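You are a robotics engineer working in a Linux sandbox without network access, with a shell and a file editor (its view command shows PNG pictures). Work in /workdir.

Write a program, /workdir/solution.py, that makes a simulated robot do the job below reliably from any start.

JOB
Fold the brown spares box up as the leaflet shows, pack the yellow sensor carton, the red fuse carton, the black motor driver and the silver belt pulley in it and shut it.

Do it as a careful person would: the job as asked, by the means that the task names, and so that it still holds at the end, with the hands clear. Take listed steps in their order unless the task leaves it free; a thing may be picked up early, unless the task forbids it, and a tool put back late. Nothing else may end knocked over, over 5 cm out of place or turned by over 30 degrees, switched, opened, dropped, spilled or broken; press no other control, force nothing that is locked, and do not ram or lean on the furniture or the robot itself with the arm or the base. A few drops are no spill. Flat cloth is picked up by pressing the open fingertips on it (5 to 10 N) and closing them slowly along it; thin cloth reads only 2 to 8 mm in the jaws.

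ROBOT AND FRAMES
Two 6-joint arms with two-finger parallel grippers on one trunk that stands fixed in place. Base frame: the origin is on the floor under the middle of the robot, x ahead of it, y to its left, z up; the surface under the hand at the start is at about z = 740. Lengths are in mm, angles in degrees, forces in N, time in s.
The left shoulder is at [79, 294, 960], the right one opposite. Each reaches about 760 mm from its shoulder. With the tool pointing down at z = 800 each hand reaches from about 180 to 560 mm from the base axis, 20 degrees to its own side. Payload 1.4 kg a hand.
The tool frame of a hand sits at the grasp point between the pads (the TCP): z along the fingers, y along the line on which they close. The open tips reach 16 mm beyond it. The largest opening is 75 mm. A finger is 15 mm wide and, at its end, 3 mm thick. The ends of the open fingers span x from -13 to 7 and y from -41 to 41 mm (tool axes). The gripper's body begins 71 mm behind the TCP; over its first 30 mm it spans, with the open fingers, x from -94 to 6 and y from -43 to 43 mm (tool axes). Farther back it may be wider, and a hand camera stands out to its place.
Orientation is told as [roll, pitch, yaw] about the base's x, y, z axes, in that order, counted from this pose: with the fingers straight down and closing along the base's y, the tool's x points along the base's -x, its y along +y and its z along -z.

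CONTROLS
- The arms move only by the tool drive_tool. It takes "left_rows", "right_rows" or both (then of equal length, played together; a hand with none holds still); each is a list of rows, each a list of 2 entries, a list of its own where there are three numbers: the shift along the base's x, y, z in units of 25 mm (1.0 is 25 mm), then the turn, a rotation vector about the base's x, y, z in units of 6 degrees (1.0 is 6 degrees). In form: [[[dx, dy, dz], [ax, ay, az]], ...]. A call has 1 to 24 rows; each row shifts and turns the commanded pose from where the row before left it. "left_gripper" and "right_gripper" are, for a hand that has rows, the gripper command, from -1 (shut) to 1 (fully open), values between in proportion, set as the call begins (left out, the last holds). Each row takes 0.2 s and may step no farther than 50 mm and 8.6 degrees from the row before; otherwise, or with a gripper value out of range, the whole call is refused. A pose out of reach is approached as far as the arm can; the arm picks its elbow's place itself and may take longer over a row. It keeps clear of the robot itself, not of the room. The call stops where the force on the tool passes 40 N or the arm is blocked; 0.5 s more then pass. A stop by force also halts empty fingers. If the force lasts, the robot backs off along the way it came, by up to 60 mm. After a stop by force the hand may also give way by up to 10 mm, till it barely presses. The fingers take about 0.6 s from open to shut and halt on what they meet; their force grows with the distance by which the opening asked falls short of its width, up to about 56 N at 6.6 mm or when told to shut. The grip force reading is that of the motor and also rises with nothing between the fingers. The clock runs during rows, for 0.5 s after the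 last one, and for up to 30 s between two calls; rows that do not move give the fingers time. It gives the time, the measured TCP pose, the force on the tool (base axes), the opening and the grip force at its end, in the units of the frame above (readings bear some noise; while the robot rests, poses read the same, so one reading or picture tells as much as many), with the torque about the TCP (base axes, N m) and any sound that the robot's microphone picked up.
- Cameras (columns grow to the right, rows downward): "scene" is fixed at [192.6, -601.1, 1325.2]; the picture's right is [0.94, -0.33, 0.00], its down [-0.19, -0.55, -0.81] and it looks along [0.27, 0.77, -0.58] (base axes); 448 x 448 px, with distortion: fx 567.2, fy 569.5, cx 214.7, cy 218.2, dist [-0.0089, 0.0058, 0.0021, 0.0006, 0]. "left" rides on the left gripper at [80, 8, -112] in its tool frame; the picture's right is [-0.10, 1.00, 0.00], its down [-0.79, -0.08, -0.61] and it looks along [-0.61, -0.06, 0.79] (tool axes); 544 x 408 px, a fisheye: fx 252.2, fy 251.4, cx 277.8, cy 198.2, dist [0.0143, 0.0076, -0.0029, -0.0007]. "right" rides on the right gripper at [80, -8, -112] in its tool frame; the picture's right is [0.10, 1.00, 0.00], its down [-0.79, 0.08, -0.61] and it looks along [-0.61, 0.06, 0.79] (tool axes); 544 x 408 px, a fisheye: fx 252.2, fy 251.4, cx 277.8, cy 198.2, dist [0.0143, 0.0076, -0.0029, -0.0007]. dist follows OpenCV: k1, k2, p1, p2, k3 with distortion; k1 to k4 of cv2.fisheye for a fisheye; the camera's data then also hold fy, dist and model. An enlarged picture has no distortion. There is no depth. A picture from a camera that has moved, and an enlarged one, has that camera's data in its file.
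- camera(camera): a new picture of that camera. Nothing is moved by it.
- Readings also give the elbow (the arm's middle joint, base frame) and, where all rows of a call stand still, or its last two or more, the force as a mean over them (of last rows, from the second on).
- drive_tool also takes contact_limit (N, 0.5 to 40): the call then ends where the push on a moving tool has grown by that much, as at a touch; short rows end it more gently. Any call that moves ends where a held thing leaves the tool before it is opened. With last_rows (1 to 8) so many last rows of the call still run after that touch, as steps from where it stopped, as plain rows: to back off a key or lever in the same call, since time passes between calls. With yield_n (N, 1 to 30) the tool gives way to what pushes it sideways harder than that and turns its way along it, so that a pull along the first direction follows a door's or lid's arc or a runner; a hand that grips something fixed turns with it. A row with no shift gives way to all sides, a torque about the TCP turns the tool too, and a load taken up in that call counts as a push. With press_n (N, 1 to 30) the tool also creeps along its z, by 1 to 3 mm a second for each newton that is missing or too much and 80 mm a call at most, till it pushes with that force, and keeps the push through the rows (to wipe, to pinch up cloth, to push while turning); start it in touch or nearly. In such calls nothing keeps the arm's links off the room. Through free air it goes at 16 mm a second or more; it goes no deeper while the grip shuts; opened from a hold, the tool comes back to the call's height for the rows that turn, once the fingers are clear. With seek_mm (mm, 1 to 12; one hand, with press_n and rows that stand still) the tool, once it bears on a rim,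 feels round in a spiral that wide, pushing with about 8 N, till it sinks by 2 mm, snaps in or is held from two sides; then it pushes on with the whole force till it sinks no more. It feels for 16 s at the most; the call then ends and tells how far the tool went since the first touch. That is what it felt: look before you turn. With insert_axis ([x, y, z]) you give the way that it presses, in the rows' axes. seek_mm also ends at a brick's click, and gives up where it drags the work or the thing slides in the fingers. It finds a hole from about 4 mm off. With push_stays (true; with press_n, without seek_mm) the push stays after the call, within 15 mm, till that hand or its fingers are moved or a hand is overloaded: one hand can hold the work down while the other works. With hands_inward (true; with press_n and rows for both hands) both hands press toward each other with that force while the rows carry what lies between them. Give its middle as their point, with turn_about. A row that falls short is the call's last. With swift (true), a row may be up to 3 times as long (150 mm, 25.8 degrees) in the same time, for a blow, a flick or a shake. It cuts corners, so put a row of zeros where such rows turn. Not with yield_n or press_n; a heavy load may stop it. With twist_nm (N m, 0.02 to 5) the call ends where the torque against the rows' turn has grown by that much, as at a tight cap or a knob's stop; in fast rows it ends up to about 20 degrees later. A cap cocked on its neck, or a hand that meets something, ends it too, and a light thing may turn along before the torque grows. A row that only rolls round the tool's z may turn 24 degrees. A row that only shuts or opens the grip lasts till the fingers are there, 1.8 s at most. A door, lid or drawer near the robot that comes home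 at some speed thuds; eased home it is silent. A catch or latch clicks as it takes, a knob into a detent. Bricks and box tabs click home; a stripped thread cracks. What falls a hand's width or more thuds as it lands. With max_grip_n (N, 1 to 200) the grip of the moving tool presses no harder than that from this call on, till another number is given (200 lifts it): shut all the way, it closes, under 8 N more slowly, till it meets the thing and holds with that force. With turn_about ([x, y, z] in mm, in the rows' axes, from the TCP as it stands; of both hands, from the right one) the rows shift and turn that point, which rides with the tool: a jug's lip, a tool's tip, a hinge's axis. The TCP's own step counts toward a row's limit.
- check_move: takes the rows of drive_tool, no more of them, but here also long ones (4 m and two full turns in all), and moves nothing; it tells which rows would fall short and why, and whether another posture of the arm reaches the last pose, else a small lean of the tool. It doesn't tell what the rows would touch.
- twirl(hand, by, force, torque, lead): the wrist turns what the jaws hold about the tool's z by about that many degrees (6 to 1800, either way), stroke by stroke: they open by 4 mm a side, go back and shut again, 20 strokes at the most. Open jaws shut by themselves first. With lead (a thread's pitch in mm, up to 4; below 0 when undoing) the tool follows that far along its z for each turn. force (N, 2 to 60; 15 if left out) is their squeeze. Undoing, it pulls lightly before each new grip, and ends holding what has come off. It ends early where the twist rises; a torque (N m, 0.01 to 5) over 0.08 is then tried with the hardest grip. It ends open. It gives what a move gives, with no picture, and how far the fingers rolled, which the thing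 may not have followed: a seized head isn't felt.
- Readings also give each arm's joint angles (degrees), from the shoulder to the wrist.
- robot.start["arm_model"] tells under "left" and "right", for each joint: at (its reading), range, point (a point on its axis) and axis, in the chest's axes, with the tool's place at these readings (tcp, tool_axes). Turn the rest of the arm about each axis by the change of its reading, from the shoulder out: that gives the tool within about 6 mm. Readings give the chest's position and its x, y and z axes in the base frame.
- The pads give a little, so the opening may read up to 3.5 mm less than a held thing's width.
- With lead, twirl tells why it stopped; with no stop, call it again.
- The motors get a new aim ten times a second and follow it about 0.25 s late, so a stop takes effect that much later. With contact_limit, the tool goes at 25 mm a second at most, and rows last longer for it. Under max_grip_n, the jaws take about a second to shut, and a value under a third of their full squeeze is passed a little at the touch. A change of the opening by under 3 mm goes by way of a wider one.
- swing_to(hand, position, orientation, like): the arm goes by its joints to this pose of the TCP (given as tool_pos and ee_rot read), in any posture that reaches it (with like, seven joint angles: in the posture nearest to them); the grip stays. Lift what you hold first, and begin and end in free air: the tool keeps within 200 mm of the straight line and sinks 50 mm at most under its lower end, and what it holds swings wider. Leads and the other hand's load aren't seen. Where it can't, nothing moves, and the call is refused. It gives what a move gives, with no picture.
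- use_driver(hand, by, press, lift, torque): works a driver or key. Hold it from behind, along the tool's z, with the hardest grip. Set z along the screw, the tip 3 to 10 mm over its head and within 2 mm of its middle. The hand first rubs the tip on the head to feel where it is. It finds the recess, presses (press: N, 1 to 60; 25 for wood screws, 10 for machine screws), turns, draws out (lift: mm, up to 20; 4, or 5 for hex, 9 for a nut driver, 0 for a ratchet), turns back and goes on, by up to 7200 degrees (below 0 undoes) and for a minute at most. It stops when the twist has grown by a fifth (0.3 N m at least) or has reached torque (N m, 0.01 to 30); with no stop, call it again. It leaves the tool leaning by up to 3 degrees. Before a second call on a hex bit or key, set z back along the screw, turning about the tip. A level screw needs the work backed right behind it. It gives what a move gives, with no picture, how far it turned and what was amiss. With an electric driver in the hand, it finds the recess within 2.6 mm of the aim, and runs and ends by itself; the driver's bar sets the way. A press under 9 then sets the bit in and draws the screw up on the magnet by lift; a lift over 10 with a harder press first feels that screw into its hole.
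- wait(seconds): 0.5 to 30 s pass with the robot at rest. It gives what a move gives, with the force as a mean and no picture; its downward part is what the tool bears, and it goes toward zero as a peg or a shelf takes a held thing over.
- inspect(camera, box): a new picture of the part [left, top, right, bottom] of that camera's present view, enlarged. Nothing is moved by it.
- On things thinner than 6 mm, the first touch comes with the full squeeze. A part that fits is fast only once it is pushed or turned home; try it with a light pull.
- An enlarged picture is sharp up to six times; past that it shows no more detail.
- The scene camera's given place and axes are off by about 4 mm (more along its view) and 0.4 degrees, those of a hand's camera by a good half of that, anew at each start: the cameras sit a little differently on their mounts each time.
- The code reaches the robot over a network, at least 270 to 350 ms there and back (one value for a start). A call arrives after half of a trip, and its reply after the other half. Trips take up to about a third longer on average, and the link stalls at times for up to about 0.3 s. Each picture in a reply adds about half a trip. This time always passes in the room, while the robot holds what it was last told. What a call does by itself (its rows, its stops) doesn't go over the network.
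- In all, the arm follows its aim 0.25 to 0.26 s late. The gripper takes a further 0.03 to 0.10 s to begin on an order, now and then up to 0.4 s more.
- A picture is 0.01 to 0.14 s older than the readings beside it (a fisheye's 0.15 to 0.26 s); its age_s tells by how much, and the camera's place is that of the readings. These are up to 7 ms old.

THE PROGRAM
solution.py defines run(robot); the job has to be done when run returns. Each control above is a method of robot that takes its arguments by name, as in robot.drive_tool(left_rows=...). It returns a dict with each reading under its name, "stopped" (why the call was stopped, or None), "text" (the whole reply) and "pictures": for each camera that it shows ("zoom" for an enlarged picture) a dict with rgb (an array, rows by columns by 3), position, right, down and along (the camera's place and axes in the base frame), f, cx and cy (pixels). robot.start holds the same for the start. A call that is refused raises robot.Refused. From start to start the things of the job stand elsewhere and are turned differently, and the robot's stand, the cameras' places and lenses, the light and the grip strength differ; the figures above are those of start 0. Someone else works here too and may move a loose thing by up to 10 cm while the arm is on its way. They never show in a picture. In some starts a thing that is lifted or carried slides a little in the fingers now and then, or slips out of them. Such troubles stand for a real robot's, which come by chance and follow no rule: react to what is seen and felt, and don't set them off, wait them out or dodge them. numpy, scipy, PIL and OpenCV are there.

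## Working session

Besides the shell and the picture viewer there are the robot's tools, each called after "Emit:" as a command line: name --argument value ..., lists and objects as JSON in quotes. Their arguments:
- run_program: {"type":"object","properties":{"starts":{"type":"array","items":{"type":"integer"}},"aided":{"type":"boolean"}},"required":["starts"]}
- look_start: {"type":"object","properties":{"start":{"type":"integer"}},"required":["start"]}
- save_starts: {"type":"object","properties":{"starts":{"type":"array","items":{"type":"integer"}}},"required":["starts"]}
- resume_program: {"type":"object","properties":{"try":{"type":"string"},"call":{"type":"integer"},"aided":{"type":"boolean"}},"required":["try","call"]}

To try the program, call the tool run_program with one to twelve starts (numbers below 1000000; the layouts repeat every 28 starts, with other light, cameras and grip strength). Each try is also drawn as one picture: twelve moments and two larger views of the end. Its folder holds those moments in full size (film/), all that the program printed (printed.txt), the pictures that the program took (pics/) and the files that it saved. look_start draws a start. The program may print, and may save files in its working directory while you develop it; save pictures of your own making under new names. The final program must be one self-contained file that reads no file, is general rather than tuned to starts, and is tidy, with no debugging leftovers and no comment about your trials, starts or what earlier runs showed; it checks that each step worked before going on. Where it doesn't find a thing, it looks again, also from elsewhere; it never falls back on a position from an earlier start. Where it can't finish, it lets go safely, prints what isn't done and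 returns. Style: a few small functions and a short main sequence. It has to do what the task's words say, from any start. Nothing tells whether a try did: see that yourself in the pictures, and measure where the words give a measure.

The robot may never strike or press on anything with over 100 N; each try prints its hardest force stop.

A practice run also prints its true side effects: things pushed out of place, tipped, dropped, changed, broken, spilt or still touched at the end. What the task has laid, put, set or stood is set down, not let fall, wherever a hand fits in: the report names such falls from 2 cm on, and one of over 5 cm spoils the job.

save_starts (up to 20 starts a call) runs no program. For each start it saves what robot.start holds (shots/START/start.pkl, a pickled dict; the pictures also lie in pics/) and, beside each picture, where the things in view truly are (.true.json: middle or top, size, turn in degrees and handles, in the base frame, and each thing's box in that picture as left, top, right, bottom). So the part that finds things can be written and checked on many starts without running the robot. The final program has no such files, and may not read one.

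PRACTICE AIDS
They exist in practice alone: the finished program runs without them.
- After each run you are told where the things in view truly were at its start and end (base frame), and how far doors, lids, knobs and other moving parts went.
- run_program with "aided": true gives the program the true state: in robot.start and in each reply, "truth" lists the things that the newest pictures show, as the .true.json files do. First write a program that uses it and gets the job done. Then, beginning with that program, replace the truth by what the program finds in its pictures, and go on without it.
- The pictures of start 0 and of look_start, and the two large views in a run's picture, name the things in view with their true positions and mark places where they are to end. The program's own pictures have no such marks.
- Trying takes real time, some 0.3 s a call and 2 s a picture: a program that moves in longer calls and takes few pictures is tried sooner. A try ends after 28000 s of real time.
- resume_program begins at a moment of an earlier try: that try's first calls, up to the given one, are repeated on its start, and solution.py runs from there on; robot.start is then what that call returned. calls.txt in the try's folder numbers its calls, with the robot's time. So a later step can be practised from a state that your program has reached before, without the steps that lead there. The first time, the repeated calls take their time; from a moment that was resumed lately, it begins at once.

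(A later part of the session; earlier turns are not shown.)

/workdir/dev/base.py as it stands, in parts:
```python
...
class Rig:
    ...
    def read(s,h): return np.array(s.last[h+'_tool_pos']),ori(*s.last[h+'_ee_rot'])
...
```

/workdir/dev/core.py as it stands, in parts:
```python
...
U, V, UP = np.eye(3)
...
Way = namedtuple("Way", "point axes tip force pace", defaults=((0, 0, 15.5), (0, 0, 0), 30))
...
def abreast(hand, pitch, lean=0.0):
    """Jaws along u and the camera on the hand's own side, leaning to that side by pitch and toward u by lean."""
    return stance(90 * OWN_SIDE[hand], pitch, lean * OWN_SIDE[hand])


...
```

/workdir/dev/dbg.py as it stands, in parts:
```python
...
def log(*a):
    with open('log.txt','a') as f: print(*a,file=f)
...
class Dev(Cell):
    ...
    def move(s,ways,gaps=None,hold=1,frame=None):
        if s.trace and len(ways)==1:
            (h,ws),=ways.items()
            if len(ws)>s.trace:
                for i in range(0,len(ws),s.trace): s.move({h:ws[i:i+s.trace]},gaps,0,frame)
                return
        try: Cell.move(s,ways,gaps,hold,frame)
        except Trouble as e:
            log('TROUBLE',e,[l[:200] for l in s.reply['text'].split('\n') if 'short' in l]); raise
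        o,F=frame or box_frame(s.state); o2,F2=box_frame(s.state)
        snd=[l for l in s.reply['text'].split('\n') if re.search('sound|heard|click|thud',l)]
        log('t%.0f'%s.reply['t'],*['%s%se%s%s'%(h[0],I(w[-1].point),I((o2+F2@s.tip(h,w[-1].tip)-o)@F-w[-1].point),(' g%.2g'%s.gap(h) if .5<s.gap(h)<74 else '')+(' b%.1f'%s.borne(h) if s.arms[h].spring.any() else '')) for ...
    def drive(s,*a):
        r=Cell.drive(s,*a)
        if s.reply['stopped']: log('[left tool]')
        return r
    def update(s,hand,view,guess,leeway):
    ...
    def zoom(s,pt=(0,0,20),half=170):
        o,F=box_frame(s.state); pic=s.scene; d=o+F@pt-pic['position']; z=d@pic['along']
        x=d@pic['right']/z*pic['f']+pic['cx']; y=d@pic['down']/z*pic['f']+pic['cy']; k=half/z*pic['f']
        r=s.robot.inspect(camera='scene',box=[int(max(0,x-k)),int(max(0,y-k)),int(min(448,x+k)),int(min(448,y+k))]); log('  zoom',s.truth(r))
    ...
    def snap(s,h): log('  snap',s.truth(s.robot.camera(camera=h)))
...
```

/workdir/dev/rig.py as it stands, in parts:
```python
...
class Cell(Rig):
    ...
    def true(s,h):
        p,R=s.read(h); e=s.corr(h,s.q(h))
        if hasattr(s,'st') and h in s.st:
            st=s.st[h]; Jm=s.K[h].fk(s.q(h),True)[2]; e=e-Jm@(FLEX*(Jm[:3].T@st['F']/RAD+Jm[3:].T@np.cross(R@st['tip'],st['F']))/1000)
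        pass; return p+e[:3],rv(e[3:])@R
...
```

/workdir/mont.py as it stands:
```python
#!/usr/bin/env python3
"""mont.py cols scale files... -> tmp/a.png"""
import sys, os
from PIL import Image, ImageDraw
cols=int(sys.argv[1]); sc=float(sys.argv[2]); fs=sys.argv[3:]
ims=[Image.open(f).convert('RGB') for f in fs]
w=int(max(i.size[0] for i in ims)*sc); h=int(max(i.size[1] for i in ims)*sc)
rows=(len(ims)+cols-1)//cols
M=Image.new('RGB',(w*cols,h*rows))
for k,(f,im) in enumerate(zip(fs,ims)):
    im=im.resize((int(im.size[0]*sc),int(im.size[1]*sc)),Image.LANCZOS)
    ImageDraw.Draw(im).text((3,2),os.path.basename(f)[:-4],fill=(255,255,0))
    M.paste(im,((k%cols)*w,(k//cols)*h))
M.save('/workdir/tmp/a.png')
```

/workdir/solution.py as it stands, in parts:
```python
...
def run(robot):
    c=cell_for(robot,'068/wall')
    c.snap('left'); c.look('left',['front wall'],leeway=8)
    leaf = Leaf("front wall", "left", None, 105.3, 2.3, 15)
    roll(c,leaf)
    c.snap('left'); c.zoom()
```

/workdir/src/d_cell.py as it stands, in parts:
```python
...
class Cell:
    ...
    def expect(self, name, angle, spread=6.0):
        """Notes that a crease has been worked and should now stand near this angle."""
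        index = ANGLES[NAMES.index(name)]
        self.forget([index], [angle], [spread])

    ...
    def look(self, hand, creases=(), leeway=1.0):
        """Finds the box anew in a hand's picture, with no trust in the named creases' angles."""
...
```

Emit:
resume_program --try "068_start10" --call 141 --aided true

```text
start 10: the program ran to its end; ended at 396 s after 17 calls; force stops 0; side effects: spares box is still touched; spares box left back ear is still touched; picture: runs/069_start10/film.png
truly, at the start (base frame, mm): brown spares box middle [367.0, 24.0, 741.0], turned 157.0 degrees; yellow sensor carton middle [565.0, 170.0, 750.0], turned 21.0 degrees; brown spares box inside top [367.0, 22.0, 743.0], turned 157.0 degrees; red fuse carton middle [617.0, 71.0, 750.0], turned 158.0 degrees; black motor driver middle [631.0, -19.0, 749.0], turned -92.0 degrees; silver belt pulley middle [624.0, -140.0, 750.0], turned -59.0 degrees; yellow plug middle [303.0, -431.0, 746.0], turned -90.0 degrees; yellow plug middle [303.0, -471.0, 746.0], turned -90.0 degrees; yellow plug middle [303.0, -391.0, 746.0], turned -90.0 degrees; yellow plug middle [303.0, -511.0, 746.0], turned -90.0 degrees; brown spares box right front ear middle [307.0, 161.0, 741.0], turned to -0.0 degrees (shut 90.0, open 0.0); brown spares box right side middle [267.0, 67.0, 741.0], turned to -0.0 degrees (shut 90.0, open 0.0); yellow lead middle [460.0, -432.0, 743.0]; yellow lead middle [460.0, -472.0, 743.0]; brown spares box front wall middle [408.0, 118.0, 741.0], turned to -0.0 degrees (shut 90.0, open 0.0); brown spares box wall top middle [419.0, 144.0, 741.0], turned to -0.0 degrees (shut 90.0, open 0.0)
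truly, at the end (base frame, mm): brown spares box middle [420.0, 60.0, 741.0], turned -179.0 degrees; yellow sensor carton middle [582.0, 172.0, 750.0], turned 14.0 degrees; brown spares box inside top [420.0, 58.0, 743.0], turned -179.0 degrees; red fuse carton middle [617.0, 71.0, 750.0], turned 158.0 degrees; black motor driver middle [631.0, -19.0, 749.0], turned -92.0 degrees; silver belt pulley middle [624.0, -140.0, 750.0], turned -59.0 degrees; brown spares box right back ear middle [365.0, -17.0, 767.0], turned to 84.7 degrees (shut 90.0, open 0.0); brown spares box back wall middle [421.0, -42.0, 741.0], turned to 0.1 degrees (shut 90.0, open 0.0); brown spares box left back ear middle [476.0, -19.0, 766.0], turned to 76.7 degrees (shut 90.0, open 0.0); brown spares box wall top middle [419.0, 133.0, 793.0], turned to 76.5 degrees (shut 90.0, open 0.0); brown spares box right side middle [336.0, 59.0, 767.0], turned to 90.4 degrees (shut 90.0, open 0.0); brown spares box left side middle [503.0, 61.0, 767.0], turned to 91.6 degrees (shut 90.0, open 0.0); brown spares box front wall middle [419.0, 137.0, 767.0], turned to 89.6 degrees (shut 90.0, open 0.0); brown spares box inner wall middle [419.0, 129.0, 769.0], turned to 102.5 degrees (shut 90.0, open 0.0); brown spares box right front ear middle [364.0, 132.0, 767.0], turned to 89.6 degrees (shut 90.0, open 0.0); brown spares box lid middle [422.0, -139.0, 742.0], turned to -0.1 degrees (shut 90.0, open 0.0)
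truly, parts that move: brown spares box right front ear turns from 90 (shut) to 0 (open) degrees: -0 at the start, -78.9 to 144.9 on the way, 89.6 at the end; brown spares box right side turns from 90 (shut) to 0 (open) degrees: -0 at the start, -0 to 161.4 on the way, 90.4 at the end; brown spares box front wall turns from 90 (shut) to 0 (open) degrees: -0 at the start, -1.4 to 90.6 on the way, 89.6 at the end; brown spares box wall top turns from 90 (shut) to 0 (open) degrees: -0 at the start, -0.2 to 98.7 on the way, 76.5 at the end; brown spares box inner wall turns from 90 (shut) to 0 (open) degrees: 0 at the start, -1 to 108.9 on the way, 102.5 at the end; brown spares box lid turns from 90 (shut) to 0 (open) degrees: -0 at the start, -0.1 to 0.6 on the way, -0.1 at the end; brown spares box back wall turns from 90 (shut) to 0 (open) degrees: 0 at the start, -0.8 to 0.8 on the way, 0.1 at the end; brown spares box right lid wing turns from 90 (shut) to 0 (open) degrees: 0 at the start, 0 to 0.2 on the way, 0.2 at the end
```

```bash
cd /workdir; ./lg
```

```text
/workdir/runs/069_start10
 snap (419,62,741,1,0) FBE=78 WT=10 FW=40| L1 l 155 (412,60,2)|t367 l(0,173,56)e(-3,2,-2) g35|t374 l(0,47,30)e(-7,-6,-3) g35 b0.8 WT=99 IW=35 FW=90 NFE=91 NS=90|t376 l(0,66,21)e(-6,0,-1) g21 b0.8 IW=59|t378 l(0,68,15)e(-7,-4,5) g21 b1.3|t380 l(0,72,12)e(-6,-6,7) g18 b1.2 WT=83 IW=80 FFE=93|[left tool]|[left tool]|t385 l(0,73,8)e(-8,-5,-4) g10 b0.8 (419,60,741,1,0) IW=109 WT=70 FFE=90|grip 7.5|[left tool]|t388 l(0,73,4)e(-8,-4,-6) g9.6 b0.8 IW=105 WT=75| zoom|t394 l(0,100,115)e(-2,0,-6) g40 IW=103| snap| zoom|
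197_zoom 200_zoom 
```

```bash
cd /workdir; tail -18 runs/069_start10/calls.txt; cat runs/069_start10/printed.txt | head; ./mont.py 2 1 runs/069_start10/pics/197_zoom.png runs/069_start10/pics/200_zoom.png runs/069_start10/pics/199_left.png; ls runs/069_start10/pics
```

```text
141 363.6 s camera
142 364.1 s camera
143 364.6 s camera
144 367.4 s drive_tool
145 373.1 s drive_tool
146 374.2 s drive_tool
147 376.2 s drive_tool
148 377.9 s drive_tool
149 379.5 s drive_tool
150 381.9 s drive_tool
151 383.3 s drive_tool
152 385.2 s drive_tool
153 387.0 s drive_tool
154 388.5 s drive_tool
155 388.8 s inspect
156 394.5 s drive_tool
157 394.8 s camera
158 395.3 s inspect
182_left.json
182_left.png
183_left.json
183_left.png
184_left.json
184_left.png
197_zoom.json
197_zoom.png
199_left.json
199_left.png
200_zoom.json
200_zoom.png
fit001.jpg
```

View /workdir/tmp/a.png

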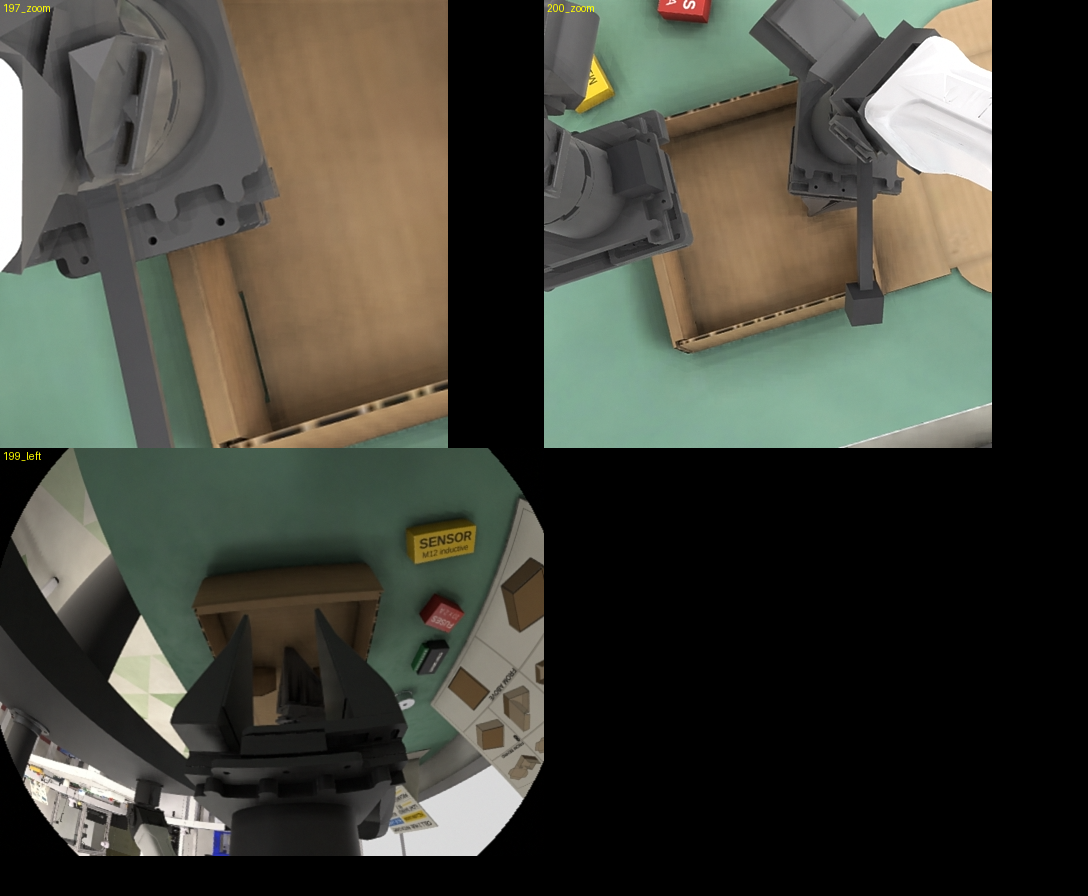

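```bash
cd /workdir; python3 - <<'E'
p='dev/dbg.py'; s=open(p).read()
s=s.replace('''        snd=[l for l in s.reply['text'].split('\\n') if re.search('sound|heard|click|thud',l)]
''','''        snd=[]
''')
s=s.replace('''        if s.reply['stopped']: log('[left tool]')
''','''        if s.reply['stopped']: log('[blocked]' if 'blocked' in s.reply['stopped'] else '[left tool]')
        for l in s.reply['text'].split('\\n'):
            if re.search('sound|heard|click|thud',l): log('SOUND',l[:150],[k for k in s.reply if 'sound' in k])
''')
open(p,'w').write(s)
s=open('solution.py').read()
s=s.replace("    c.snap('left'); c.zoom()\n","""    c.snap('left')
    ax=abreast('left',0)
    c.expect('front wall',90,1); c.expect('wall top',80,3); c.expect('inner wall',100,3); c.look('left',leeway=4)
    c.move({'left':[Way((0,73,75),ax),Way((0,73,55),ax,pace=5)]},{'left':6})
    for f in (6,12,18,25):
        c.move({'left':[Way((0,73,54),ax,force=-f*UP)]},hold=2)
    c.move({'left':[Way((0,73,54),ax),Way((0,73,90),ax)]})
    c.snap('left')
""")
open('solution.py','w').write(s)
E
```

```text
(no output)
```

Emit:
resume_program --try "068_start10" --call 141 --aided true

```text
start 10: the program ran to its end; ended at 404 s after 22 calls; force stops 0; side effects: spares box is still touched; spares box left back ear is still touched; picture: runs/070_start10/film.png
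truly, at the start (base frame, mm): brown spares box middle [367.0, 24.0, 741.0], turned 157.0 degrees; yellow sensor carton middle [565.0, 170.0, 750.0], turned 21.0 degrees; brown spares box inside top [367.0, 22.0, 743.0], turned 157.0 degrees; red fuse carton middle [617.0, 71.0, 750.0], turned 158.0 degrees; black motor driver middle [631.0, -19.0, 749.0], turned -92.0 degrees; silver belt pulley middle [624.0, -140.0, 750.0], turned -59.0 degrees; yellow plug middle [303.0, -431.0, 746.0], turned -90.0 degrees; yellow plug middle [303.0, -471.0, 746.0], turned -90.0 degrees; yellow plug middle [303.0, -391.0, 746.0], turned -90.0 degrees; yellow plug middle [303.0, -511.0, 746.0], turned -90.0 degrees; brown spares box right front ear middle [307.0, 161.0, 741.0], turned to -0.0 degrees (shut 90.0, open 0.0); brown spares box right side middle [267.0, 67.0, 741.0], turned to -0.0 degrees (shut 90.0, open 0.0); yellow lead middle [460.0, -432.0, 743.0]; yellow lead middle [460.0, -472.0, 743.0]; brown spares box front wall middle [408.0, 118.0, 741.0], turned to -0.0 degrees (shut 90.0, open 0.0); brown spares box wall top middle [419.0, 144.0, 741.0], turned to -0.0 degrees (shut 90.0, open 0.0)
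truly, at the end (base frame, mm): brown spares box middle [419.0, 61.0, 741.0], turned -179.0 degrees; yellow sensor carton middle [582.0, 172.0, 750.0], turned 14.0 degrees; brown spares box inside top [419.0, 59.0, 743.0], turned -179.0 degrees; red fuse carton middle [617.0, 71.0, 750.0], turned 158.0 degrees; black motor driver middle [631.0, -19.0, 749.0], turned -92.0 degrees; silver belt pulley middle [624.0, -140.0, 750.0], turned -59.0 degrees; brown spares box wall top middle [418.0, 134.0, 792.0], turned to 90.6 degrees (shut 90.0, open 0.0); brown spares box right back ear middle [365.0, -16.0, 767.0], turned to 84.9 degrees (shut 90.0, open 0.0); brown spares box back wall middle [421.0, -41.0, 741.0], turned to 0.2 degrees (shut 90.0, open 0.0); brown spares box left back ear middle [476.0, -18.0, 766.0], turned to 77.0 degrees (shut 90.0, open 0.0); brown spares box inner wall middle [418.0, 131.0, 767.0], turned to 88.6 degrees (shut 90.0, open 0.0); brown spares box front wall middle [418.0, 138.0, 767.0], turned to 89.5 degrees (shut 90.0, open 0.0); brown spares box right side middle [336.0, 59.0, 767.0], turned to 90.4 degrees (shut 90.0, open 0.0); brown spares box right front ear middle [364.0, 133.0, 767.0], turned to 89.6 degrees (shut 90.0, open 0.0); brown spares box left side middle [503.0, 62.0, 767.0], turned to 91.5 degrees (shut 90.0, open 0.0); brown spares box lid middle [423.0, -138.0, 742.0], turned to -0.2 degrees (shut 90.0, open 0.0)
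truly, parts that move: brown spares box right front ear turns from 90 (shut) to 0 (open) degrees: -0 at the start, -0 to 92.2 on the way, 89.6 at the end; brown spares box right side turns from 90 (shut) to 0 (open) degrees: -0 at the start, -0 to 90.4 on the way, 90.4 at the end; brown spares box front wall turns from 90 (shut) to 0 (open) degrees: -0 at the start, -0 to 90.6 on the way, 89.5 at the end; brown spares box wall top turns from 90 (shut) to 0 (open) degrees: -0 at the start, -0 to 98.7 on the way, 90.6 at the end; brown spares box back wall turns from 90 (shut) to 0 (open) degrees: 0.1 at the start, 0.1 to 0.2 on the way, 0.2 at the end; brown spares box right back ear turns from 90 (shut) to 0 (open) degrees: 84.9 at the start, 84.9 to 84.9 on the way, 84.9 at the end; brown spares box left back ear turns from 90 (shut) to 0 (open) degrees: 77.9 at the start, 77 to 77.9 on the way, 77 at the end; brown spares box inner wall turns from 90 (shut) to 0 (open) degrees: 1.3 at the start, 1.3 to 99.1 on the way, 88.6 at the end
```

```bash
cd /workdir; ./lg
```

```text
/workdir/runs/070_start10
 snap (419,62,741,1,0) FBE=78 WT=10 FW=40| L1 l 148 (412,60,2)|t367 l(0,173,56)e(-3,2,-1) g35|t374 l(0,47,30)e(-9,-5,-2) g35 b0.8 WT=99 IW=36 FW=90 NFE=91 NS=90|t376 l(0,66,21)e(-8,-1,0) g22 b0.9 IW=56|t378 l(0,68,15)e(-9,-3,5) g21 b1.3 IW=60|t380 l(0,72,12)e(-8,-6,8) g16 b1.2 IW=92 WT=76 FFE=92|[left tool]|SOUND heard: click, click []|t383 l(0,73,8)e(-6,-2,0) g10 b0.9 IW=96 WT=84 FFE=90|grip 5.6|t385 l(0,73,4)e(-7,-2,-6) g9.9 b0.8| zoom|t391 l(0,100,115)e(-1,-1,-2) g40 IW=94| snap| L2 l 144 (413,60,2) FW=90 WT=80 IW=100 NFE=84|t394 l(0,73,55)e(-1,-3,-1) g5.2|t396 l(0,73,54)e(-2,-3,-4) g5.2 b0.7|t398 l(0,73,54)e(-2,-3,-5) g5.2 b0.8|t399 l(0,73,54)e(-2,-3,-5) g5.2 b0.8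 WT=88 IW=91|t401 l(0,73,54)e(-3,-3,-6) g5.2 b0.8 WT=90 IW=89|t404 l(0,73,90)e(1,-4,-1) g5.2| snap|
196_zoom 
```

```bash
cd /workdir; ls pics tmp | head -80; ls runs | head -12; ls runs/003*/pics runs/004*/pics | grep zoom.png | head -30
```

```text
pics:

tmp:
a.png
b.png
body.pkl
c.py
col.py
e_fold_v1.py
err.pkl
err.py
err2.py
err3.py
f04.png
f06.png
f08.png
f09.png
f10.png
f11.png
f12.png
f13.png
f14.png
f15.png
f16.png
f17.png
f18.png
f19.png
f20.png
f21.png
f22.png
f23.png
f24.png
f25.png
f26.png
f27.png
f28.png
f29.png
f30.png
f31.png
f32.png
f33.png
f34.png
f35.png
f36.png
f37.png
f38.png
f39.png
f40.png
f41.png
f42.png
f43.png
f44.png
f45.png
f46.png
f47.png
f48.png
f49.png
f50.png
f51.png
fing.py
fing2.py
fitcoll.py
fr.py
fr2.py
full.py
lag.py
lay.py
m_left.png
m_right.png
m_scene.png
ortho.npy
ortho.py
piv.py
t1.py
t2.py
t3.py
t4.py
t5.py
t6.py
t7.py
002_start1
003_start9
004_start9
005_start0
006_start9
007_start9
008_start8
009_start8
010_start8
011_start8
012_start8
013_start8
001_zoom.png
002_zoom.png
003_zoom.png
004_zoom.png
005_zoom.png
006_zoom.png
007_zoom.png
007_zoom.png
008_zoom.png
009_zoom.png
010_zoom.png
011_zoom.png
012_zoom.png
013_zoom.png
```

```bash
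cd /workdir; ./mont.py 4 0.5 runs/003*/pics/*zoom.png runs/002*/pics/*zoom.png
```

```text
Traceback (most recent call last):
  File "/workdir/./mont.py", line 6, in <module>
    ims=[Image.open(f).convert('RGB') for f in fs]
         ~~~~~~~~~~^^^
FileNotFoundError: [Errno 2] No such file or directory: 'runs/002*/pics/*zoom.png'
```

View /workdir/tmp/a.png

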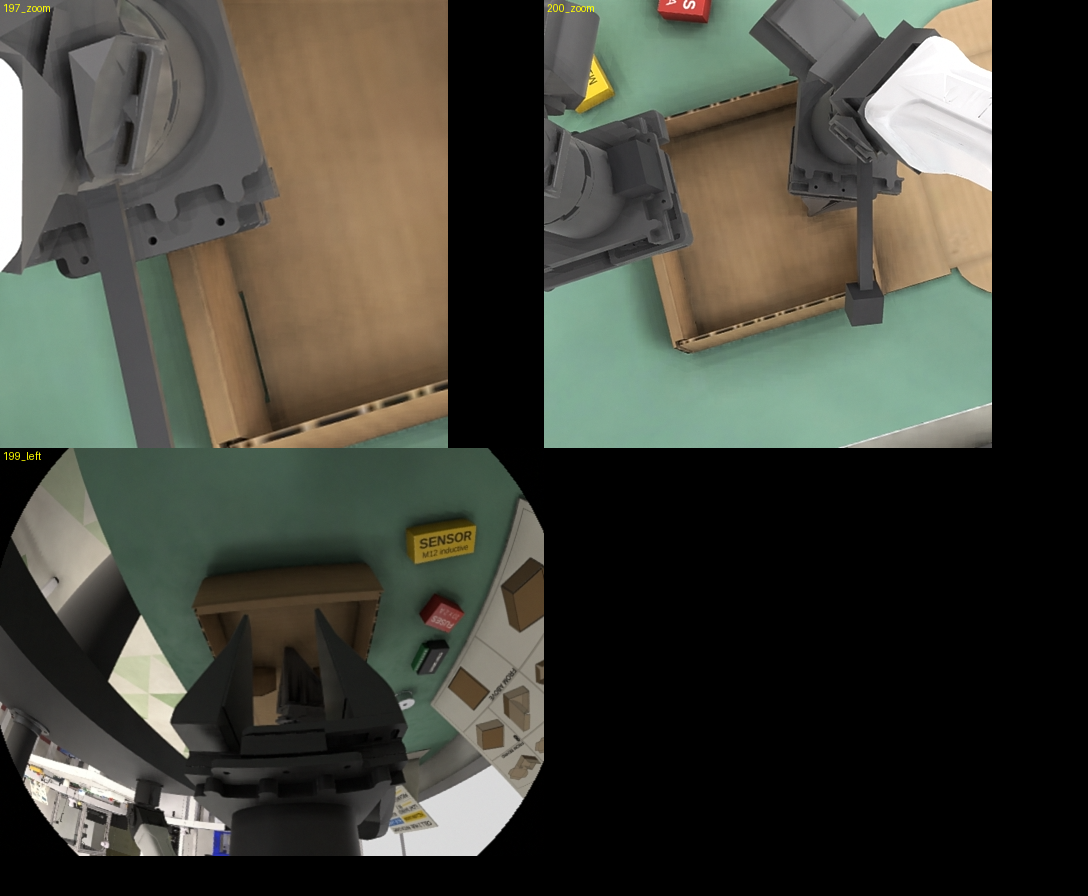

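```bash
cd /workdir; ls runs/003*/pics/*zoom.png | wc -l; ./mont.py 4 0.6 runs/003*/pics/00*zoom.png
```

```text
7
```

View /workdir/tmp/a.png

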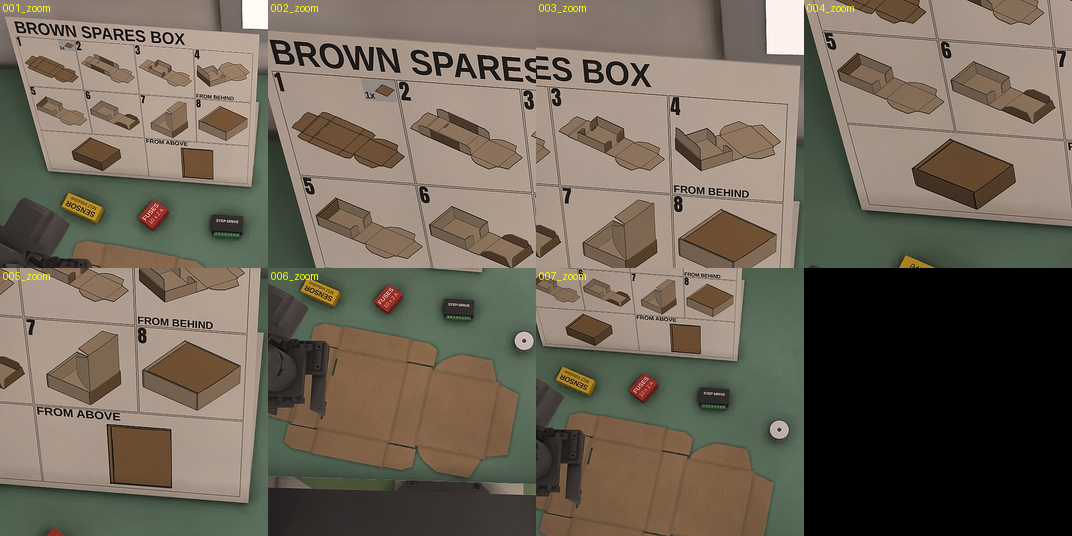

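```bash
cd /workdir; cat > tmp/items.py <<'E'
import json,glob
for n in range(14):
    seen={}
    for f in glob.glob(f'shots/{n}/pics/*.true.json'):
        d=json.load(open(f)); d=d if isinstance(d,list) else d.get('things',d)
        for x in d: seen[x['name']]=x
    print(n,*['%s(%d,%d,%d)'%(k.split()[0][:3],*x['centre'][:2],x['yaw']) for k,x in seen.items() if k in('brown spares box','yellow sensor carton','red fuse carton','black motor driver','silver belt pulley')], '|', [k for k in seen if 'spares box' not in k and k not in('yellow sensor carton','red fuse carton','black motor driver','silver belt pulley')])
print({k:x.get('size') for k,x in seen.items() if 'spares box ' not in k})
E
python3 tmp/items.py
```

```text
0 bro(292,131,-157) yel(525,171,-87) red(554,65,-74) bla(544,-33,-169) sil(548,-133,9) | []
1 bro(411,50,166) yel(604,112,-110) red(580,247,125) bla(607,-100,-81) sil(600,-18,37) | []
2 bro(350,-41,153) yel(515,234,-26) red(556,-49,-132) bla(563,-129,174) sil(467,-233,10) | []
3 bro(372,113,141) yel(584,162,25) red(583,-48,180) bla(570,-255,-167) sil(564,50,-166) | []
4 bro(284,63,178) yel(443,269,-93) red(472,111,179) bla(540,26,141) sil(563,-193,159) | ['yellow plug', 'yellow lead']
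5 bro(415,0,169) yel(631,-34,14) red(623,75,43) bla(603,-148,-166) sil(553,-315,-90) | ['yellow plug']
6 bro(303,-52,165) yel(493,223,-103) red(535,74,16) bla(527,-67,125) sil(494,-179,97) | []
7 bro(272,97,-154) yel(525,206,90) red(516,-243,-143) bla(501,15,132) sil(518,-130,120) | ['yellow lead', 'yellow plug']
8 bro(341,157,-167) yel(568,211,4) red(578,-61,-129) bla(530,-191,4) sil(590,90,-145) | ['yellow plug', 'yellow lead']
9 bro(354,124,170) yel(570,225,67) red(559,81,-37) bla(539,-68,-92) sil(473,-204,125) | ['yellow lead', 'yellow plug']
10 bro(367,24,157) yel(565,170,21) red(617,71,158) bla(631,-19,-92) sil(624,-140,-59) | ['yellow plug', 'yellow lead']
11 bro(253,208,-127) yel(332,390,-52) red(440,315,-149) bla(533,214,132) sil(583,93,-177) | []
12 bro(324,17,146) yel(512,217,-22) red(534,-28,-83) bla(511,-107,36) sil(425,-218,-117) | ['yellow lead', 'yellow plug']
13 bro(269,139,-179) yel(388,397,-24) red(529,251,48) bla(501,38,144) sil(530,-85,28) | ['yellow lead', 'yellow plug']
{'brown spares box': [168.0, 153.0, 3.0], 'yellow sensor carton': [75.0, 32.0, 20.0], 'red fuse carton': [50.0, 36.0, 20.0], 'black motor driver': [62.0, 42.0, 19.0], 'silver belt pulley': [39.0, 39.0, 20.0], 'yellow lead': None, 'yellow plug': [13.0, 13.0, 46.0]}
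```

```bash
cd /workdir; cat > tmp/it2.py <<'E'
import json,glob,cv2,numpy as np
rows=[]
for n in range(14):
    row=[]
    for name in ('yellow sensor carton','red fuse carton','black motor driver','silver belt pulley'):
        best=None
        for f in glob.glob(f'shots/{n}/pics/*.true.json'):
            if 'scene' in f: continue
            d=json.load(open(f)); d=d if isinstance(d,list) else d.get('things',d)
            for x in d:
                if x['name']==name:
                    b=x['box']; a=(b[2]-b[0])*(b[3]-b[1])
                    if best is None or a>best[0]: best=a,f,b
        if best:
            im=cv2.copyMakeBorder(cv2.imread(best[1].replace('.true.json','.png')),60,60,60,60,0); b=best[2]; cx,cy=int(b[0]+b[2])//2+60,int(b[1]+b[3])//2+60
            row.append(cv2.resize(im[cy-36:cy+36,cx-36:cx+36],(108,108),interpolation=cv2.INTER_CUBIC))
        else: row.append(np.zeros((108,108,3),'u1'))
    rows.append(np.vstack(row))
cv2.imwrite('tmp/a.png',np.hstack(rows))
E
python3 tmp/it2.py
```

```text
Traceback (most recent call last):
  File "/workdir/tmp/it2.py", line 12, in <module>
    b=x['box']; a=(b[2]-b[0])*(b[3]-b[1])
      ~^^^^^^^
KeyError: 'box'
```

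View /workdir/tmp/a.png

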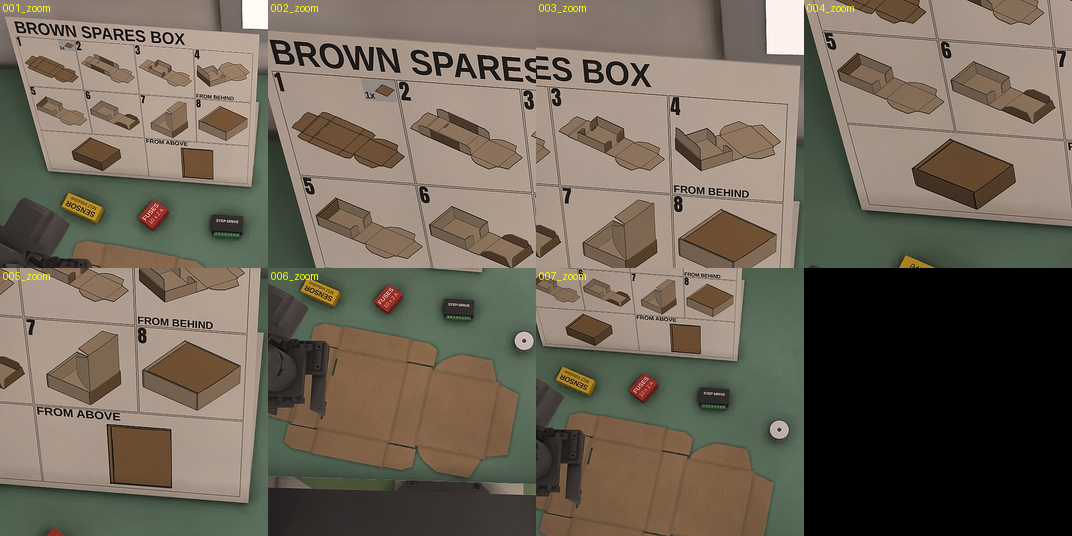

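```bash
cd /workdir; python3 -c "
import json
d=json.load(open('shots/3/pics/000_left.true.json')); d=d if isinstance(d,list) else d.get('things',d)
print([x for x in d if 'motor' in x['name']])"; sed -i "s/x\['box'\]/[v for k,v in x.items() if 'box' in k or 'pic' in k][0]/" tmp/it2.py; python3 tmp/it2.py && echo ok
```

```text
[{'name': 'black motor driver', 'centre': [570.0, -255.0, 749.0], 'size': [62.0, 42.0, 19.0], 'yaw': -167.0, 'tilt': 0, 'foot_top_z': [740.0, 759.0], 'box': [99, 228, 128, 255]}]Traceback (most recent call last):
  File "/workdir/tmp/it2.py", line 12, in <module>
    b=[v for k,v in x.items() if 'box' in k or 'pic' in k][0]; a=(b[2]-b[0])*(b[3]-b[1])
      ~~~~~~~~~~~~~~~~~~~~~~~~~~~~~~~~~~~~~~~~~~~~~~~~~~~~^^^
IndexError: list index out of range
```

```bash
cd /workdir; sed -i "s/if x\['name'\]==name:/if x['name']==name and 'box' in x:/" tmp/it2.py; python3 tmp/it2.py && echo ok
```

```text
ok
```

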